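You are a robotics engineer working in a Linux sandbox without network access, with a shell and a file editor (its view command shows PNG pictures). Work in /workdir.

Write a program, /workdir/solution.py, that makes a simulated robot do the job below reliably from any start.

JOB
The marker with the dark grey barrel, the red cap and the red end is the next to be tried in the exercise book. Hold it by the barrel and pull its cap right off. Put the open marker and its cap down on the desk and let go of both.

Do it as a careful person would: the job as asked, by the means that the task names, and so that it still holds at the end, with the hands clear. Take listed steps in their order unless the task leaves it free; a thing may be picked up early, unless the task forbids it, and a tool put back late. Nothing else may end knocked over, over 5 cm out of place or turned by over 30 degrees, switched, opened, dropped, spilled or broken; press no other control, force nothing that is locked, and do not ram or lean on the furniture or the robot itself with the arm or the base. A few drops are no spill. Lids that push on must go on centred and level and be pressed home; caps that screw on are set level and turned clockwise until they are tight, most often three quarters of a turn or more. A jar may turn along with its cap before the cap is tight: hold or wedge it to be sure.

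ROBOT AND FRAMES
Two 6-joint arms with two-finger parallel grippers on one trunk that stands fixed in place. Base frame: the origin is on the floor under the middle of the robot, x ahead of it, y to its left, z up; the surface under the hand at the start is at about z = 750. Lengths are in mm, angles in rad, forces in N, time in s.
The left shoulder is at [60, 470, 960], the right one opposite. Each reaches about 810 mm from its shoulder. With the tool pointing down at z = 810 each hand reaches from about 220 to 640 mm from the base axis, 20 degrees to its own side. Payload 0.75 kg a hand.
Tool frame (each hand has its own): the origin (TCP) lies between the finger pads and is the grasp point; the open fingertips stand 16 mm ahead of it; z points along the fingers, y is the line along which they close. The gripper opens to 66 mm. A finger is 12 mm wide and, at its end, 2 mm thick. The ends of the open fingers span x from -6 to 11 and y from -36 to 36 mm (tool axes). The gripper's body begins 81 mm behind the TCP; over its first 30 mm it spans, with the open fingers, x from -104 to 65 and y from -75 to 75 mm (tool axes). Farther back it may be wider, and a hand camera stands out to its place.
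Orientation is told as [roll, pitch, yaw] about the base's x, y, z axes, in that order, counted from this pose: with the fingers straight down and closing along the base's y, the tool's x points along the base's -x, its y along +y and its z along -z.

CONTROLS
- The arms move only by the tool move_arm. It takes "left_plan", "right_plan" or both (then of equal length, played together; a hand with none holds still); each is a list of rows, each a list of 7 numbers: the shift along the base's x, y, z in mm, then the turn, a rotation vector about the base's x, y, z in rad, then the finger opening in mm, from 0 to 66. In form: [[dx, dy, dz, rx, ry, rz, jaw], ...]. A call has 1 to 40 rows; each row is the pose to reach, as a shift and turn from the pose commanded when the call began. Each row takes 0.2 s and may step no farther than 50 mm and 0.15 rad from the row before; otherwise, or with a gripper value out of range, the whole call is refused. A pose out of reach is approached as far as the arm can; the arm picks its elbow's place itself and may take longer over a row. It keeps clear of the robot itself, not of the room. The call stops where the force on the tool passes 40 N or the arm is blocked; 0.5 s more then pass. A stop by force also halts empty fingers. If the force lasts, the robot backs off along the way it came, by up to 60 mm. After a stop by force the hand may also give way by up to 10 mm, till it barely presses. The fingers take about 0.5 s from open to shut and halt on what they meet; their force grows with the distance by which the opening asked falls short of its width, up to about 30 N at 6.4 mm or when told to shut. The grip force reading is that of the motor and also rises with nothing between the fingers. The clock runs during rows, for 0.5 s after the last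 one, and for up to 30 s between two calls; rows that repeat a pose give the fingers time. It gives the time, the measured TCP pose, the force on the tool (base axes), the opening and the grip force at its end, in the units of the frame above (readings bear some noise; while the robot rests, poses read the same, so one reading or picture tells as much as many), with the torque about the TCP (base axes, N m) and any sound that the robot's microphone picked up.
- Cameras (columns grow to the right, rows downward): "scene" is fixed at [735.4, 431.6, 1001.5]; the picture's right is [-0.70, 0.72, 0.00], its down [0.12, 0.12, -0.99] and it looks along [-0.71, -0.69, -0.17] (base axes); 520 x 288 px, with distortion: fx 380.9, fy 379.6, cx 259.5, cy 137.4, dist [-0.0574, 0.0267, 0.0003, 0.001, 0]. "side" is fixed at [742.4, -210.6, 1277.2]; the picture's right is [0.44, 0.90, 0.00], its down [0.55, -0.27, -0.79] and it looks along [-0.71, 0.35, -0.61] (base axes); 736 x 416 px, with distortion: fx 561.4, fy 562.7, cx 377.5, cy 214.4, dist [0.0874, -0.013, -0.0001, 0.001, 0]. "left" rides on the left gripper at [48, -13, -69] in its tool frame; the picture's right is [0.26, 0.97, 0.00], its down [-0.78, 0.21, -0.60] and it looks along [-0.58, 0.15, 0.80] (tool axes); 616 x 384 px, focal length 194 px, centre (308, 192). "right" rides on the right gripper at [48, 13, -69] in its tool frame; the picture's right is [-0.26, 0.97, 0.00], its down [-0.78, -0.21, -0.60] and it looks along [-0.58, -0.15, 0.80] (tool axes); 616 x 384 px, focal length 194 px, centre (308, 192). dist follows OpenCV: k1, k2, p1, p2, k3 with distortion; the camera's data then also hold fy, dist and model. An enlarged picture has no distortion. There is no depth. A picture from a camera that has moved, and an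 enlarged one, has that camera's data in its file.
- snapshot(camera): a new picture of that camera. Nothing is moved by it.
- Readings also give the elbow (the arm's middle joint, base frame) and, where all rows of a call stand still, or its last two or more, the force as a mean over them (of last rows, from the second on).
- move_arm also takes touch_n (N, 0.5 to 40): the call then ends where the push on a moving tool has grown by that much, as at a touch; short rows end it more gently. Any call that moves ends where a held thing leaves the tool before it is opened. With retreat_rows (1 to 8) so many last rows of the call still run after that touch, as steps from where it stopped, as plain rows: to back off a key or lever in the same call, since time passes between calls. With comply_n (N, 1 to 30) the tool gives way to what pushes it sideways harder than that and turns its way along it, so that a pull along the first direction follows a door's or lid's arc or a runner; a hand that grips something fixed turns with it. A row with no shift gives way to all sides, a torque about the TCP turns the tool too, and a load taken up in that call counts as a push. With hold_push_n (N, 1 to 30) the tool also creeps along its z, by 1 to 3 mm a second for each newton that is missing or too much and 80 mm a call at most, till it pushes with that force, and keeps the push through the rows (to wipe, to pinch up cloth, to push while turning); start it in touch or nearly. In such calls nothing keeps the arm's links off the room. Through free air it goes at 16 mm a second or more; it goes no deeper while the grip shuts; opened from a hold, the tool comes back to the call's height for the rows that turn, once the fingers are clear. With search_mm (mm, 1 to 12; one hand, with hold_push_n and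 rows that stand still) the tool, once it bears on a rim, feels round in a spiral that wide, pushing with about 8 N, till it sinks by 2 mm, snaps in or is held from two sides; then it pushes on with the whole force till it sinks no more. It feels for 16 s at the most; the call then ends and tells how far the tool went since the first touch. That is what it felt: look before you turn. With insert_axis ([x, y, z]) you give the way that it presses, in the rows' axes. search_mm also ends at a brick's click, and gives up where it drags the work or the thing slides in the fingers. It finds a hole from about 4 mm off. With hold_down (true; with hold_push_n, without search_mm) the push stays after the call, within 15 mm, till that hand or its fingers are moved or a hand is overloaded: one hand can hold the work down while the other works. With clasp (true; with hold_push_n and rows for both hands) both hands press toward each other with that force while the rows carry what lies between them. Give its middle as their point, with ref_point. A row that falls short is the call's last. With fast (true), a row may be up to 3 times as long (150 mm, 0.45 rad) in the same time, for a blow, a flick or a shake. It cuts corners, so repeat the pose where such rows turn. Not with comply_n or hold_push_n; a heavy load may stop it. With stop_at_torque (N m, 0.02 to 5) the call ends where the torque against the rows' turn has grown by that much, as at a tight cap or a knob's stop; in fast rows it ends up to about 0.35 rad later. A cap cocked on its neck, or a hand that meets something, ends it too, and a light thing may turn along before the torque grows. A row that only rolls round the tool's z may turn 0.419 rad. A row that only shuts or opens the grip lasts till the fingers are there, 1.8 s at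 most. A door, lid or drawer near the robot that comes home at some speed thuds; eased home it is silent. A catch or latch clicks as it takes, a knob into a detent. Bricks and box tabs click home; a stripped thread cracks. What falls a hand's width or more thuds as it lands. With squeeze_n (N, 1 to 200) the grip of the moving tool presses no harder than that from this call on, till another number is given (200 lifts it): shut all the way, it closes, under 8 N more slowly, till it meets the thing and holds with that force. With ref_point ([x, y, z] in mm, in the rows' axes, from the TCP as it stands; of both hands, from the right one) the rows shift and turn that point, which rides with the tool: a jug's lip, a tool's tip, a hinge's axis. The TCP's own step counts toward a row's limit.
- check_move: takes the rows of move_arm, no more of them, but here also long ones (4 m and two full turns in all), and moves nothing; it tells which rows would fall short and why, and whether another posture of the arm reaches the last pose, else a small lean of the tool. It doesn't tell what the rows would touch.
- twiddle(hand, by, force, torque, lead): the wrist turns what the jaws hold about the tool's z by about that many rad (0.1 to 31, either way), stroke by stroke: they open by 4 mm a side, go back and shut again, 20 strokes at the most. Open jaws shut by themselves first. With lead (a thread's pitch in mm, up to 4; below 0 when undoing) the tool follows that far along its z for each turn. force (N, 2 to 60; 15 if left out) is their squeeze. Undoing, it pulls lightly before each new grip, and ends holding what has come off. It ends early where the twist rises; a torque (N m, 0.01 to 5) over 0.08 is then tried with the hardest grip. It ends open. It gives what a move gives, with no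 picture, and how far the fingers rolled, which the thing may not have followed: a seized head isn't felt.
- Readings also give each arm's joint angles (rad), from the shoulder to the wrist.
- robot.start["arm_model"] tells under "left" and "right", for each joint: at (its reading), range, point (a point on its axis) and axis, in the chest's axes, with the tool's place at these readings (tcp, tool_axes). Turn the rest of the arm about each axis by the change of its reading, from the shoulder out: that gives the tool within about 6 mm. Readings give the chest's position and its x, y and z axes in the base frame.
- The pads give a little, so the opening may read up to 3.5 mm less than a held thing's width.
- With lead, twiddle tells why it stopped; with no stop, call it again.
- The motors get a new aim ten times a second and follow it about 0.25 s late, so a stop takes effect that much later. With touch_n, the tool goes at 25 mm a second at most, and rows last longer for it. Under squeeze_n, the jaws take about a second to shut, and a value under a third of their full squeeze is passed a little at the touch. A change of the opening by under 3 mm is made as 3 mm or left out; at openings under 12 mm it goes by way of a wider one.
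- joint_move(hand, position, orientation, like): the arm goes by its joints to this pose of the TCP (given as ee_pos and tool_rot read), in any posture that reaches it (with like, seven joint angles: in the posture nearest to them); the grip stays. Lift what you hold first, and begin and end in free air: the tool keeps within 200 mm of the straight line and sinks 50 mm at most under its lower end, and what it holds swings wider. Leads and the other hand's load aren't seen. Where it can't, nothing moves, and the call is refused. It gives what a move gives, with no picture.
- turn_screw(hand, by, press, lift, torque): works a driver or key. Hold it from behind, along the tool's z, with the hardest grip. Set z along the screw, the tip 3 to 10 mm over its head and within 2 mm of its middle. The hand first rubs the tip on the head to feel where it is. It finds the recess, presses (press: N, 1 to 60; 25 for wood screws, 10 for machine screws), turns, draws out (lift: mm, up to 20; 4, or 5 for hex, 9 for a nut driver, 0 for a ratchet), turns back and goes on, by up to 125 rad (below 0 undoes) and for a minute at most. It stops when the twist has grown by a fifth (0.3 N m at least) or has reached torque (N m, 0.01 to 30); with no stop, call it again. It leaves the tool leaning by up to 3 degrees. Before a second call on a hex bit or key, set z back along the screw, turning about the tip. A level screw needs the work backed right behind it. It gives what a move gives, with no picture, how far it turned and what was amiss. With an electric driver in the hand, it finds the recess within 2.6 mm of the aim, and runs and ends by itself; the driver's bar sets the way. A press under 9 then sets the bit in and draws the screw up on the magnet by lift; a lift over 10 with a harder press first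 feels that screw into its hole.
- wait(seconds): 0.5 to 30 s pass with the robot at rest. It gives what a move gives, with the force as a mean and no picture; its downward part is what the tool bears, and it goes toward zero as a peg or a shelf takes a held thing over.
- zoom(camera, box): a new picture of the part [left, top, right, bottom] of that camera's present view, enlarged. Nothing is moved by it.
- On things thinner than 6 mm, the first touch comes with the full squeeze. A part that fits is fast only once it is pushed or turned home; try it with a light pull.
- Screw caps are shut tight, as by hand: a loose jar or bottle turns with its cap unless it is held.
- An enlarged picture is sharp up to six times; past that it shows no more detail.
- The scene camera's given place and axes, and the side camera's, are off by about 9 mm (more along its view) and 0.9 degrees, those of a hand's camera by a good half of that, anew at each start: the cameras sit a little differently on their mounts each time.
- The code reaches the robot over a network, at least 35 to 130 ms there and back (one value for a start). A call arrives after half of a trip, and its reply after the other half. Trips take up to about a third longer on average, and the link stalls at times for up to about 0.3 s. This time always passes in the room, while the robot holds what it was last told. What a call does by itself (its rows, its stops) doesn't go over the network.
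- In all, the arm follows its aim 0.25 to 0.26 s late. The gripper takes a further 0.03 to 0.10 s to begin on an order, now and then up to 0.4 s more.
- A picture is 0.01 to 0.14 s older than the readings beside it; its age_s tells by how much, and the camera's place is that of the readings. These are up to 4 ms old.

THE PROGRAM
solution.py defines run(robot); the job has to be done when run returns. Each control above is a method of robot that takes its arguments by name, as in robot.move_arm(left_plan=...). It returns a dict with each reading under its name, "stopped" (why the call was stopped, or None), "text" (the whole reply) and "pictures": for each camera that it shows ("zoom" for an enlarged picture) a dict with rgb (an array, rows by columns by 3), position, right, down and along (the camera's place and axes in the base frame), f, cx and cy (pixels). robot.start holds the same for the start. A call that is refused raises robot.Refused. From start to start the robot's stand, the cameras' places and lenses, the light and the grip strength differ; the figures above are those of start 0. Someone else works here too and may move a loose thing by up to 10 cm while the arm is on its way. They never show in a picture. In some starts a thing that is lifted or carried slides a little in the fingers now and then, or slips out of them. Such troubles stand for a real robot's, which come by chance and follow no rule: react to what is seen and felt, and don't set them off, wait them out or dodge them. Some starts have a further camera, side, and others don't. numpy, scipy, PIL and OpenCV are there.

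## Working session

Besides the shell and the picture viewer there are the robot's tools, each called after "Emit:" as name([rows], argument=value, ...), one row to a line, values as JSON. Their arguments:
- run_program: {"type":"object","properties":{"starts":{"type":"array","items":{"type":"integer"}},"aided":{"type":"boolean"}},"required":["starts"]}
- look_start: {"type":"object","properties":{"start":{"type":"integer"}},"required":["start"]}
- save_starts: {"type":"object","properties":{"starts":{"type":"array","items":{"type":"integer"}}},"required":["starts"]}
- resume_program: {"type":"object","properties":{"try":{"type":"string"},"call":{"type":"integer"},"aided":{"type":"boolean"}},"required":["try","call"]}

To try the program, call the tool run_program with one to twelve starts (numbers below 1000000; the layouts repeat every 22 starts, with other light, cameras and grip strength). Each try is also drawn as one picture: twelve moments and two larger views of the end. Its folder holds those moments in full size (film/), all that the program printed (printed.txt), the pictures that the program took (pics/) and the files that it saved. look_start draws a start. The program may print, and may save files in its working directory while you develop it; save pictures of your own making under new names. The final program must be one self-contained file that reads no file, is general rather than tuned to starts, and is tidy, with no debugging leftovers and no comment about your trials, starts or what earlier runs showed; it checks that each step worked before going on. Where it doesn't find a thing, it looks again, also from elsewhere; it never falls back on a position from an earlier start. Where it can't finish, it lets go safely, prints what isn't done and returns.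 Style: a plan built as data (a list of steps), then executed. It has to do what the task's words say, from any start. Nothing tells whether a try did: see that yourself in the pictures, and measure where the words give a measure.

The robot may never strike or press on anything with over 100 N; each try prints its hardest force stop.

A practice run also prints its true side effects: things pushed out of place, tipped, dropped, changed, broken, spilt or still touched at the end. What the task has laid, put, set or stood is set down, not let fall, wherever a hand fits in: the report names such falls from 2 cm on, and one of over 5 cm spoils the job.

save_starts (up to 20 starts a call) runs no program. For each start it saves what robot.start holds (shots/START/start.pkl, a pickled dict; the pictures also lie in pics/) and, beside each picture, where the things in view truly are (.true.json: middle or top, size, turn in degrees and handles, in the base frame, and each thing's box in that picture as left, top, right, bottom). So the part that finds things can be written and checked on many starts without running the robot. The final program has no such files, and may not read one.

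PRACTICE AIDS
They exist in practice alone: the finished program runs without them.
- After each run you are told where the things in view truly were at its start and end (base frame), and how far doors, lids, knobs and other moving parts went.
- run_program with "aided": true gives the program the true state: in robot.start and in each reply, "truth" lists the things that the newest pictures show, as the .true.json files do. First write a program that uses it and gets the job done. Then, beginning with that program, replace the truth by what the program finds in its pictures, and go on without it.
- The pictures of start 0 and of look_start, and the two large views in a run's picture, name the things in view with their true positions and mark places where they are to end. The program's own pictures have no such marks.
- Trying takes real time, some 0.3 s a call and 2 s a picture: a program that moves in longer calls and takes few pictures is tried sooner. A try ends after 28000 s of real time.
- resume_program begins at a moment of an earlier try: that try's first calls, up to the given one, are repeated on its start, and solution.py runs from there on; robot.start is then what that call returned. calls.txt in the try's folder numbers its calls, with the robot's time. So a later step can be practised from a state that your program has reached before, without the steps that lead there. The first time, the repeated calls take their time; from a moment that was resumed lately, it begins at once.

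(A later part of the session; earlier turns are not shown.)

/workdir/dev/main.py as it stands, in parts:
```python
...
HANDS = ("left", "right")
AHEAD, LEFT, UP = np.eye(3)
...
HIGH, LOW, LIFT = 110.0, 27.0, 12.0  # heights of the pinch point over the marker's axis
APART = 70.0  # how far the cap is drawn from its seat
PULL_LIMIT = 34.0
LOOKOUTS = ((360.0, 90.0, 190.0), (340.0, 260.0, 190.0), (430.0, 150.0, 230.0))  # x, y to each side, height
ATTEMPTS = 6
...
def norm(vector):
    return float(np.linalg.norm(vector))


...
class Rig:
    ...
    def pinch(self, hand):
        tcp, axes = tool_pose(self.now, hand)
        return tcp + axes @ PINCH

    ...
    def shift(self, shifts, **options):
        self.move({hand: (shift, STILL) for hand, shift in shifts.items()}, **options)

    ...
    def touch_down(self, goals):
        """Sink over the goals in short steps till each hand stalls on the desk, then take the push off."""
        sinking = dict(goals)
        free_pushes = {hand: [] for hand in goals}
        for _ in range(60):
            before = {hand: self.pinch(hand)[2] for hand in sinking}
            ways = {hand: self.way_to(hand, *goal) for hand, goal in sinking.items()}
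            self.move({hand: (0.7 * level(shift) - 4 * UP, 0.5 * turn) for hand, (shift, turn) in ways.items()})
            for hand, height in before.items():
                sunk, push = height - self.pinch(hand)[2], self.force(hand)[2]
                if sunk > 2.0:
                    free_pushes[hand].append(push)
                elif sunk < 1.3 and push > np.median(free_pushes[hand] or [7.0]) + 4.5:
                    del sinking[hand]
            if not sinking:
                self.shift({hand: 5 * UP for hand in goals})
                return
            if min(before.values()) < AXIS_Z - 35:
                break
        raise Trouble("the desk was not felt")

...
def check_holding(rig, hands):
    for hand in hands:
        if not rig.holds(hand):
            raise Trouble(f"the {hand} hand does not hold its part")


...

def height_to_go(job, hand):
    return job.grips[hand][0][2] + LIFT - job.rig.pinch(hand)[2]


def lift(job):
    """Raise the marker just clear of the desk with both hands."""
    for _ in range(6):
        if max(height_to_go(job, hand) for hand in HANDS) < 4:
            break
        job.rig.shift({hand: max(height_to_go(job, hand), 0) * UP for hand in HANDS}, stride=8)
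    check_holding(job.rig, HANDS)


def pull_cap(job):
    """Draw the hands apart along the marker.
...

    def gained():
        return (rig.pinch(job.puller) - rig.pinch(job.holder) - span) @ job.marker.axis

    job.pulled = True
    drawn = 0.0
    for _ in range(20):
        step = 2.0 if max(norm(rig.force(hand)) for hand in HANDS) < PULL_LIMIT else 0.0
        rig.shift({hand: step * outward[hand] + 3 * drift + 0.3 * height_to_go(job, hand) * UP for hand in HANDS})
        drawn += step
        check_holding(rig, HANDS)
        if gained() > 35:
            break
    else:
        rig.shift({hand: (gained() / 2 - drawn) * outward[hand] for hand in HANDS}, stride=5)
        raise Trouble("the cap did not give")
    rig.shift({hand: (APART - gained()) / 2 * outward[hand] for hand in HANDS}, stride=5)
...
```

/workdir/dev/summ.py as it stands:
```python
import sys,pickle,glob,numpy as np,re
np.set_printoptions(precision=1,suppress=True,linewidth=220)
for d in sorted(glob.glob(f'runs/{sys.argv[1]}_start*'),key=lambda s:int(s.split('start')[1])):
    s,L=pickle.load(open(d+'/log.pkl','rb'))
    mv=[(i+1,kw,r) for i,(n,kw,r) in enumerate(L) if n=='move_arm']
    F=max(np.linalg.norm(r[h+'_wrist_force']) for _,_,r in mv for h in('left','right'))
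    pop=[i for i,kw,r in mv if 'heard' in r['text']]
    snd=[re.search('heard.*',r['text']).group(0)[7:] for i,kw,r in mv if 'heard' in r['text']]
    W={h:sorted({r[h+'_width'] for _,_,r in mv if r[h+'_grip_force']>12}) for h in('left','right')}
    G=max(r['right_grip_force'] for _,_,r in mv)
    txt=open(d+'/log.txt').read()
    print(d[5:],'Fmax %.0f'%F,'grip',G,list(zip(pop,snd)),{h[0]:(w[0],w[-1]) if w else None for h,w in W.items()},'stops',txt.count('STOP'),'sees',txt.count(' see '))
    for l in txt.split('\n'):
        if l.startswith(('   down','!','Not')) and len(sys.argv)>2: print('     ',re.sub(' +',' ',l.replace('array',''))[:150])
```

```bash
cd /workdir && cat runs/010_start0/log.txt | cut -c1-220; python dev/summ.py 010
```

```text
## find the marker
1 snapshot {'camera': 'scene'} []
2 snapshot {'camera': 'right'} []
3 snapshot {'camera': 'left'} []
4 snapshot {'camera': 'side'} []
## bring the hands over it
5 t3.8 |l d[  90.7    5.2 -139.6] p[410.1 158.  885.9] F[ 3 -2  7] w66.1/0 |r d[  66.2  141.6 -112.3] p[389.    1.1 877.9] F[-12 -17   0] w66.1/0
6 t4.5 |r d[ 3.8  4.2 -0.2] p[391.8   7.5 878.7] F[-11 -12   2] w66.1/0
7 snapshot {'camera': 'right'} []
8 snapshot {'camera': 'left'} []
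## see that both hands can work on it
## grip the barrel
10 snapshot {'camera': 'right'} []
11 t6.1 |r d[ -4.6  -3.  -90.6] p[390.1   7.2 792.8] F[3 4 6] w39.9/0
12 t6.9 |r d[-2.9 -2.7 -4.7] p[388.6   5.3 787.7] F[1 1 4] w39.9/0
13 snapshot {'camera': 'right'} []
14 t7.8 |r d[-3.9  1.1 -4. ] p[385.4   4.9 783.8] F[4 4 6] w39.9/0
15 t8.5 |r d[-1.7  1.4 -4. ] p[383.6   5.2 780.9] F[4 3 5] w39.9/0
16 t9.5 |r d[-0.4  1.2 -4. ] p[382.7   5.4 774. ] F[-2 -4  5] w39.9/0
17 t10.2 |r d[ 0.2  1.1 -4. ] p[383.2   5.8 770. ] F[-3 -4  6] w39.9/0
18 t11.0 |r d[-0.1  0.8 -4. ] p[383.2   5.4 766. ] F[-5 -8  6] w39.9/0
19 t11.7 |r d[-0.1  1.1 -4. ] p[383.4   6.6 763.5] F[ -8 -12  10] w39.9/0
20 t12.5 |r d[-0.3  0.2 -4. ] p[384.1   7.2 763.4] F[ -7 -13  13] w39.5/0
21 t13.2 |r d[0. 0. 5.] p[384.1   7.4 763.4] F[ -5 -10   7] w39.5/0
22 snapshot {'camera': 'right'} []
23 t14.7 |r d[0. 0. 0.] p[383.6   8.1 763. ] F[ -7 -11   6] w13.6/30
## grip the cap
24 snapshot {'camera': 'left'} []
25 t16.2 |l d[-14.2 -65.5 -87.8] p[395.   98.4 792.6] F[-12  12   4] w39.9/0
26 t16.9 |l d[ 0.4 -4.7  2.1] p[395.9  92.8 793.5] F[-13  12   5] w39.9/0
27 snapshot {'camera': 'left'} []
28 t17.8 |l d[ 0.9  1.6 -4. ] p[396.8  91.7 791.8] F[-6  7  5] w39.9/0
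29 t18.6 |l d[ 0.3  2.3 -4. ] p[398.   90.5 790.4] F[ 2 -2  7] w39.9/0
30 t19.4 |l d[-0.6  3.2 -4. ] p[397.4  92.6 785.9] F[ 3 -4  6] w39.9/0
31 t20.2 |l d[-0.2  1.7 -4. ] p[396.1  94.  783.2] F[ 3 -3  5] w39.9/0
32 t21.1 |l d[ 0.8  0.7 -4. ] p[396.2  95.7 778.2] F[-1  0  4] w39.9/0
33 t21.9 |l d[ 0.7 -0.5 -4. ] p[394.7  97.3 772.8] F[-5  4  6] w39.9/0
34 t22.6 |l d[ 1.7 -1.6 -4. ] p[394.8  98.  767.1] F[-9  8  6] w39.9/0
35 t23.4 |l d[ 1.7 -2.1 -4. ] p[397.5  96.3 766.6] F[-19  17  14] w38.8/0
36 t24.1 |l d[0. 0. 5.] p[397.3  96.3 766.7] F[-13  10   4] w39.5/0
37 snapshot {'camera': 'left'} []
38 t25.6 |l d[0. 0. 0.] p[397.8  96.  766.8] F[-6  6  6] w14.3/30
## lift the marker
39 t26.6 |l d[ 0.  0. 12.] p[395.3  95.8 766.9] F[-1 -2 -7] w14.3/30 |r d[ 0.  0. 12.] p[380.7   9.2 763.1] F[ 3  6 -4] w13.3/30
40 t27.5 |l d[ 0.   0.  11.9] p[391.5  95.5 771.9] F[  2  -7 -10] w14.3/30 |r d[ 0.   0.  11.9] p[377.1   8.6 767.9] F[ 4  7 -7] w13.3/30
41 t28.3 |l d[0.  0.  6.9] p[390.9  95.6 778.2] F[ -4  -2 -10] w14.3/30 |r d[0.  0.  7.2] p[376.9   8.5 774.6] F[ 4  7 -9] w13.3/30
## pull the cap off
42 t29.0 |l d[3.2 1.7 0.2] p[392.4  94.8 779.8] F[-6 -2 -8] w14.3/30 |r d[ 2.8 -2.2  0.1] p[378.1   8.2 776.1] F[ 6 13 -6] w13.3/30
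43 t29.8 |l d[ 3.2  1.7 -0.3] p[394.6  94.5 782.2] F[-8 -2 -8] w14.3/30 |r d[ 2.8 -2.2 -0.3] p[380.4   7.6 778.1] F[ 2 10 -5] w13.3/30
44 t30.7 |l d[ 3.2  1.7 -1. ] p[397.   93.8 784. ] F[-10  -2  -6] w14.3/31 |r d[ 2.8 -2.2 -0.9] p[382.6   6.7 779.8] F[10 20 -4] w13.3/30
45 t31.6 |l d[ 3.2  1.7 -1.6] p[398.9  93.3 785.9] F[-12  -3  -4] w14.3/30 |r d[ 2.8 -2.2 -1.4] p[384.7   6.2 781.1] F[ 3 15 -4] w13.3/30
46 t32.3 |l d[ 3.2  1.7 -2.1] p[400.8  92.9 787.3] F[-16  -2  -2] w14.3/30 |r d[ 2.8 -2.2 -1.8] p[386.3   5.8 782.3] F[ 6 15 -1] w13.3/30
47 t33.1 |l d[ 3.2  1.7 -2.6] p[404.4  91.5 789.1] F[-18   0  -1] w14.3/30 |r d[ 2.8 -2.2 -2.2] p[389.9   4.4 783.4] F[-1  9  0] w13.3/31
48 t33.8 |l d[ 3.2  1.7 -3.1] p[407.8  90.6 789.6] F[-16  -2   3] w14.3/30 |r d[ 2.8 -2.2 -2.5] p[392.9   3.4 784.1] F[ 2 13  0] w13.3/30
49 t34.6 |l d[ 3.2  1.7 -3.3] p[422.9 106.7 783.4] F[-12   9   4] w14.3/30 |r d[ 2.8 -2.2 -2.7] p[404.   -5.6 783.2] F[-2 -1  4] w13.3/30 SOUND ['heard: pop']
50 t35.3 |l d[ 3.2  1.7 -1.4] p[426.4 109.6 781.9] F[-15  11   4] w14.3/30 |r d[ 2.8 -2.2 -2.5] p[407.1  -8.3 782.2] F[1 3 4] w13.3/30
51 t36.1 |l d[ 3.2  1.7 -0.9] p[429.6 111.7 781.8] F[-15  10   3] w14.3/30 |r d[ 2.8 -2.2 -2.2] p[408.6 -11.  778.3] F[-3 -2  4] w13.3/30
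52 t37.5 |l d[ 1.4 16.8  0. ] p[430.3 128.7 772.5] F[12 -8 -4] w14.3/30 |r d[ -1.4 -16.8  -0. ] p[403.3 -30.1 763.6] F[14 16 -5] w13.3/30
53 snapshot {'camera': 'left'} []
## put both parts down
54 t38.9 |l d[-29.6   2.2   6.3] p[400.6 134.1 772.9] F[ 16 -11  -8] w14.3/30 |r d[-22.8   4.3  11.4] p[383.2 -31.3 766. ] F[14 15 -8] w13.3/30
55 t39.8 |r d[-2.7  5.5  9. ] p[380.2 -25.5 776.4] F[14 15 -8] w13.3/30
56 t40.7 |l d[ 0.3 -2.3 -4. ] p[401.7 131.6 773.9] F[ 7 -4 -4] w14.3/30 |r d[ 0.2 -0.2 -4. ] p[380.2 -24.7 776.7] F[ 8  8 -5] w13.3/30
57 t41.4 |l d[-0.7 -0.5 -4. ] p[403.  130.3 774.2] F[ 8 -4 -2] w14.3/30 |r d[ 0.2 -0.8 -4. ] p[381.4 -23.2 777.2] F[10 12 -3] w13.3/30
58 t42.2 |l d[-1.6  0.4 -4. ] p[402.5 129.1 773.8] F[10 -6  1] w14.3/30 |r d[-0.6 -1.8 -4. ] p[379.8 -24.6 774.1] F[10 11 -2] w13.3/30
59 t42.9 |l d[-1.3  1.2 -4. ] p[402.  129.4 772.7] F[ 1 -1  1] w14.3/30 |r d[ 0.5 -0.8 -4. ] p[379.3 -24.3 774.2] F[-1  1  0] w13.3/30
60 t43.7 |l d[-0.9  1.  -4. ] p[402.  129.3 772.4] F[ 5 -2  5] w14.3/30 |r d[ 0.8 -1.  -4. ] p[379.3 -25.2 773.8] F[-10 -11   2] w13.3/30
61 t44.4 |l d[-0.9  1.1 -4. ] p[398.9 131.3 767.1] F[-10   7   5] w14.3/30
62 t45.2 |l d[ 1.3 -0.3 -4. ] p[399.7 130.5 767.1] F[-12  11  13] w14.3/30
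63 t45.9 |l d[0. 0. 5.] p[399.7 130.4 767.1] F[-7  5  5] w14.3/30 |r d[0. 0. 5.] p[379.1 -26.2 773.7] F[-10 -10   0] w13.3/30
64 t47.3 |l d[0. 0. 0.] p[400.2 131.  766.6] F[-6  4  4] w40.2/0 |r d[0. 0. 0.] p[379.7 -26.4 774.4] F[-8 -7  1] w40.2/0
## raise the hands
65 t49.2 |l d[  0.    0.  126.1] p[396.7 133.  870.8] F[ -2   1 -10] w40.2/0 |r d[  0.    0.  118.3] p[380.  -27.7 875.4] F[ -2  -1 -10] w40.2/0
66 t50.2 |l d[ 3.5 -2.  21.9] p[401.6 131.2 892.7] F[ -2   0 -11] w40.2/0 |r d[-0.3  1.3 17.3] p[382.3 -26.2 894.5] F[ 6  7 -6] w40.2/0
## see that both parts lie on the desk
67 snapshot {'camera': 'scene'} []
68 snapshot {'camera': 'right'} []
69 snapshot {'camera': 'left'} []
70 snapshot {'camera': 'side'} []
Done: the open marker and its cap lie on the desk.
010_start0 Fmax 29 grip 30.6 [(49, 'pop')] {'l': (14.3, 14.3), 'r': (13.3, 13.6)} stops 0 sees 2
010_start1 Fmax 20 grip 25.0 [(51, 'pop')] {'l': (14.3, 14.6), 'r': (13.4, 13.7)} stops 0 sees 2
010_start2 Fmax 23 grip 23.7 [(53, 'pop')] {'l': (14.6, 14.6), 'r': (13.6, 13.6)} stops 0 sees 2
```

View /workdir/runs/010_start0/film.png

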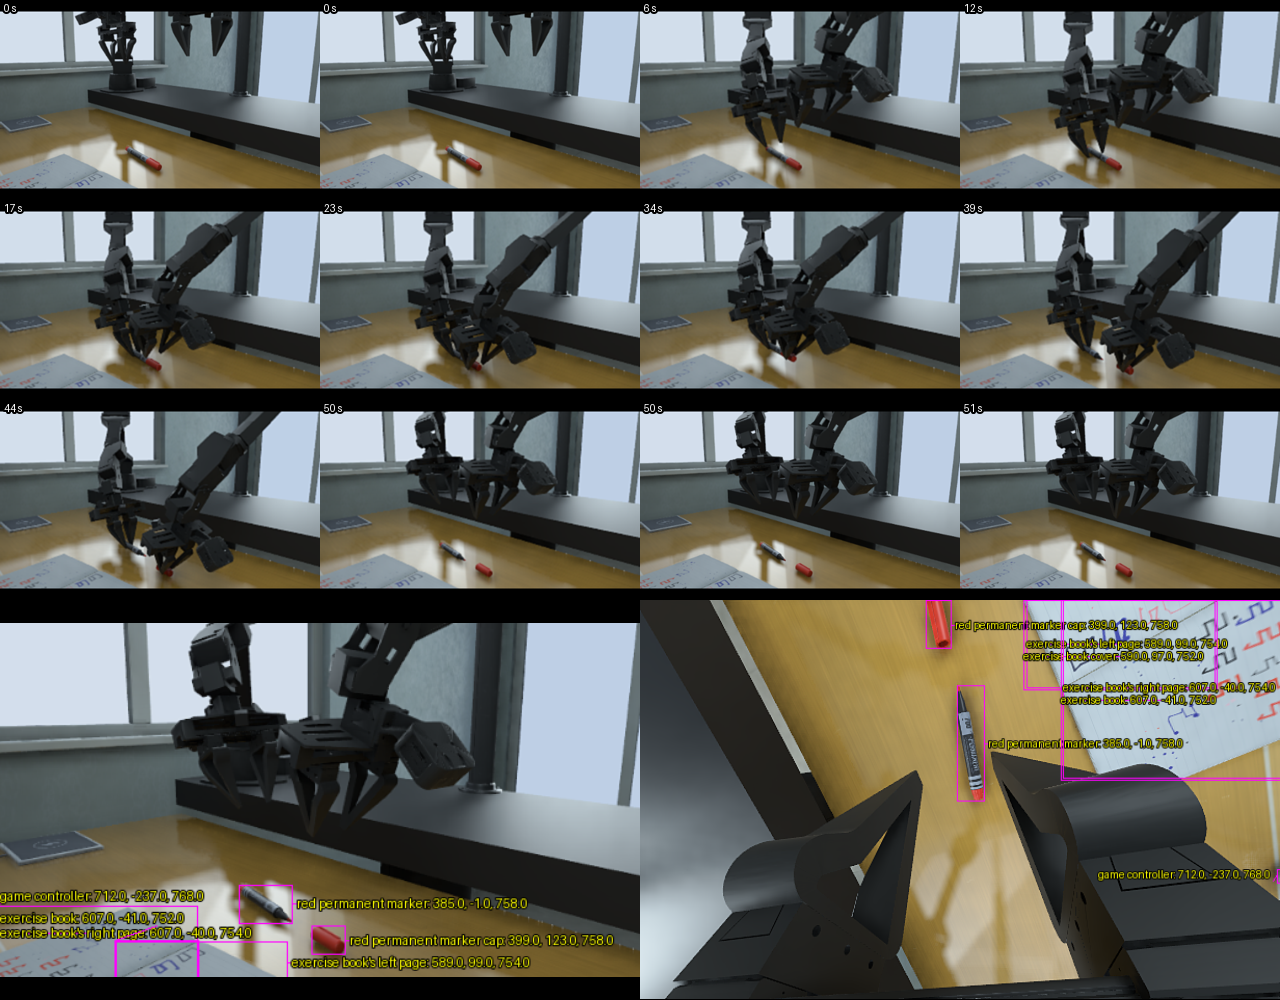

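```bash
cd /workdir && cat > dev/td.py <<'E'
import sys,pickle,glob,numpy as np
np.set_printoptions(precision=1,suppress=True,linewidth=220)
for d in sorted(sum([glob.glob(f'runs/{a}_start*') for a in sys.argv[1:]],[])):
    s,L=pickle.load(open(d+'/log.pkl','rb'))
    mv=[(i+1,kw,r) for i,(n,kw,r) in enumerate(L) if n=='move_arm']
    for h in('left','right'):
        seq=[];prev=s
        for i,kw,r in mv:
            p=kw.get(h+'_plan')
            if p and abs(p[-1][2]+4)<1e-6:
                seq.append((prev[h+'_ee_pos'][2]-r[h+'_ee_pos'][2],r[h+'_wrist_force'][2],r[h+'_ee_pos'][2]))
            elif p and seq:
                print(d[5:],h[0],'z%.0f'%seq[-1][2],' '.join('%.1f/%.0f'%(a,b) for a,b,_ in seq));seq=[]
            prev=r
E
python dev/td.py 007 010
```

```text
007_start0 l z766 3.2/6 3.5/4 2.1/5 3.1/5 4.0/6 5.6/5 2.6/9 0.3/19
007_start0 l z767 0.8/-6 -0.3/-3 -0.2/-2 -0.1/2 0.4/5 5.2/4 0.9/9 0.2/13
007_start0 r z764 -1.1/1 -1.3/2 -1.1/4 2.5/5 1.3/6 3.5/6 4.0/4 3.6/5 4.1/6 2.2/10 0.1/17
007_start0 r z763 0.4/-6 -0.5/-2 0.2/-2 0.2/0 0.5/4 1.4/6 0.1/10 0.2/15 0.1/17
007_start2 l z770 -0.7/-3 -1.0/1 -1.2/4 2.0/4 3.4/4 3.7/6 3.7/5 4.6/6 4.2/5 2.6/9 -0.1/15
007_start2 l z770 -0.2/-4 0.5/-1 0.2/2 1.8/4 4.5/4 3.9/6 0.6/11
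007_start2 r z768 -0.5/6 4.7/6 3.4/6 4.3/5 6.0/6 5.2/5 3.8/5 0.2/11
007_start2 r z767 -0.5/-5 0.3/-1 0.1/-1 0.4/1 0.3/1 3.2/4 3.1/7 1.1/11
007_start3 l z767 -1.3/-4 -0.7/-1 -0.4/-1 -0.2/3 0.2/5 3.6/4 5.2/5 5.8/5 3.8/6 3.9/5 0.7/8 0.2/10
007_start3 l z767 0.2/-5 0.5/-4 0.2/-1 -0.3/4 1.2/5 6.4/4 1.4/8 0.2/13
007_start3 r z767 3.1/2 3.8/5 4.0/4 0.9/5 2.6/4 4.7/5 4.7/5 0.1/10
007_start3 r z767 -0.5/-4 -0.1/0 -0.1/-0 0.3/2 2.3/2 2.4/3 2.2/8 1.1/10
007_start4 l z767 1.1/6 3.0/6 3.9/5 3.8/5 7.0/4 5.3/4 0.8/10
007_start4 l z767 -0.4/-4 0.4/-1 0.7/-1 -0.2/2 2.6/5 4.9/4 5.2/8 0.2/10
007_start4 r z769 5.6/5 5.3/6 4.9/6 4.1/8 2.9/7 2.6/6 2.0/10 -0.1/15
007_start4 r z768 -0.7/-3 -0.4/-1 1.5/-0 0.0/3 4.0/4 3.4/6 1.1/12
007_start5 l z769 0.9/5 3.0/6 3.6/5 5.1/5 4.0/6 5.0/6 0.0/14
007_start5 l z770 -0.4/-3 0.0/-1 0.2/2 1.8/3 4.2/6 5.0/4 1.8/9 0.5/14
007_start5 r z767 -0.6/5 3.8/6 4.0/4 4.3/5 5.5/5 4.7/6 3.9/5 2.3/9 0.1/12
007_start5 r z767 -0.8/-3 -0.4/-1 1.4/-1 0.0/2 0.4/5 4.1/5 2.4/8 0.3/14
007_start6 l z763 2.9/5 0.9/5 4.0/5 3.5/4 5.8/5 6.1/6 2.5/6 3.8/6 0.2/11
007_start6 l z763 0.0/-5 -0.3/-3 0.3/-0 0.0/2 1.0/6 2.8/6 4.8/7 0.0/13
007_start6 r z764 2.9/5 4.1/5 4.3/4 2.5/5 1.0/6 4.6/4 3.4/5 0.5/11
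007_start6 r z764 -0.4/-5 0.0/-3 0.3/-1 0.4/1 1.3/4 2.4/5 1.3/9 0.4/12
007_start7 l z769 -1.8/-4 -2.0/-1 -0.8/1 -0.1/4 -0.1/4 2.4/5 5.3/4 4.8/5 4.6/6 5.5/6 0.6/12
007_start7 l z768 -0.2/-5 0.0/-4 0.3/-1 0.2/2 0.4/5 4.8/5 4.1/6 1.7/11
007_start7 r z768 2.4/6 1.0/6 4.6/5 5.0/4 5.2/6 5.4/6 2.0/7 0.2/12
007_start7 r z768 -0.9/-3 -0.1/-1 0.3/2 1.5/2 1.5/5 6.2/4 1.1/8 0.8/15
007_start8 l z761 5.0/6 3.4/6 3.7/5 3.1/6 3.3/6 3.4/5 4.1/6 4.0/4 1.2/13
007_start8 l z762 -0.4/-5 -0.3/-0 0.6/1 0.1/4 2.6/5 4.1/5 3.8/8 0.0/13
007_start8 r z760 -0.2/4 1.4/5 2.7/6 3.0/5 3.7/6 4.5/3 2.8/6 5.3/7 0.2/14
007_start8 r z761 -0.5/-6 -0.4/-1 0.1/-2 1.0/3 -0.1/5 4.9/4 1.5/9 1.2/12
010_start0 l z767 1.7/5 1.4/7 4.5/6 2.7/5 5.0/4 5.4/6 5.7/6 0.5/14
010_start0 l z767 -1.0/-4 -0.3/-2 0.4/1 1.1/1 0.3/5 5.3/5 0.0/13
010_start0 r z763 3.9/6 2.9/5 6.9/5 4.0/6 4.0/6 2.5/10 0.1/13
010_start0 r z774 -0.3/-5 -0.5/-3 3.1/-2 -0.1/0 0.4/2
010_start1 l z766 3.2/5 4.2/5 4.9/6 2.0/6 3.6/5 4.1/5 3.3/5 2.2/6 1.6/11 0.1/16
010_start1 l z766 -0.4/-3 -1.6/1 -0.5/2 0.0/4 1.7/5 4.4/6 4.3/5 2.4/10 0.2/13
010_start1 r z772 2.9/6 4.5/6 5.0/6 3.5/5 4.1/6 4.4/4 3.5/8 0.0/15
010_start1 r z771 -0.4/-4 0.0/-2 0.5/-0 0.0/3 2.1/5 5.5/5 2.4/8 0.3/13
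010_start2 l z770 0.0/-4 -2.4/0 -0.5/5 3.3/5 3.0/4 3.6/3 4.3/5 3.4/6 4.5/5 4.1/5 1.5/10 -0.1/16
010_start2 l z769 -0.3/-3 1.8/-3 -0.3/1 0.4/4 4.0/5 0.5/9 0.3/16
010_start2 r z768 4.1/6 3.9/6 4.5/6 5.8/5 4.4/6 5.1/6 -0.1/11
010_start2 r z768 0.1/-5 0.8/-4 0.0/-3 0.1/0 -0.1/5 3.9/5 4.2/5 3.2/7 0.7/10
```

```bash
cd /workdir && python - <<'E'
p='dev/main.py'
s=open(p).read()
s=s.replace("""                elif sunk < 1.3 and push > np.median(free_pushes[hand] or [7.0]) + 4.5:
""","""                elif sunk < 1.3 and push > max(CONTACT_PUSH, np.median(free_pushes[hand] or [7.0]) + 4.5):
""")
s=s.replace("""PULL_LIMIT = 34.0
""","""CONTACT_PUSH = 10.0  # more than the joints' friction shows while a hand sinks through free air
PULL_LIMIT = 34.0
""")
s=s.replace("""step * outward[hand] + 3 * drift + 0.3 * height_to_go(job, hand) * UP for hand in HANDS})""","""step * outward[hand] + 3 * drift for hand in HANDS})""")
s=s.replace('''def height_to_go(job, hand):
    return job.grips[hand][0][2] + LIFT - job.rig.pinch(hand)[2]


def lift(job):
    """Raise the marker just clear of the desk with both hands."""
    for _ in range(6):
        if max(height_to_go(job, hand) for hand in HANDS) < 4:
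            break
        job.rig.shift({hand: max(height_to_go(job, hand), 0) * UP for hand in HANDS}, stride=8)
    check_holding(job.rig, HANDS)
''','''def lift(job):
    """Raise the marker just clear of the desk with both hands."""
    rig = job.rig
    for _ in range(8):
        lacking = {hand: max(point[2] + LIFT - rig.pinch(hand)[2], 0) for hand, (point, _) in job.grips.items()}
        if max(lacking.values()) < 7:
            break
        rig.shift({hand: 0.7 * lacking[hand] * UP for hand in HANDS})
    check_holding(rig, HANDS)
''')
open(p,'w').write(s)
E
cat > dev/hz.py <<'E'
import sys,pickle,glob,numpy as np,re
for d in sorted(glob.glob(f'runs/{sys.argv[1]}_start*'),key=lambda s:int(s.split('start')[1])):
    s,L=pickle.load(open(d+'/log.pkl','rb'))
    mv=[(i+1,kw,r) for i,(n,kw,r) in enumerate(L) if n=='move_arm']
    F=max(np.linalg.norm(r[h+'_wrist_force']) for _,_,r in mv for h in('left','right'))
    snd=[(i,re.search('heard.*',r['text']).group(0)[7:]) for i,kw,r in mv if 'heard' in r['text']]
    txt=open(d+'/log.txt').read()
    print(d[5:],'F%.0f'%F,snd,'stops',txt.count('STOP'),'cams',len(s['pictures']),'trouble',txt.count('Could'),end=' ')
    for h in('left','right'):
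        z=[r[h+'_ee_pos'][2] for _,_,r in mv if r[h+'_grip_force']>12]
        w=[r[h+'_width'] for _,_,r in mv if r[h+'_grip_force']>12]
        if z: print(h[0],'max+%.0f end%+.0f w%.1f-%.1f'%(max(z)-z[0],z[-1]-z[0],min(w),max(w)),end=' ')
    print()
E
cat dev/main.py dev/wrap.py > solution.py
```

```text
(no output)
```

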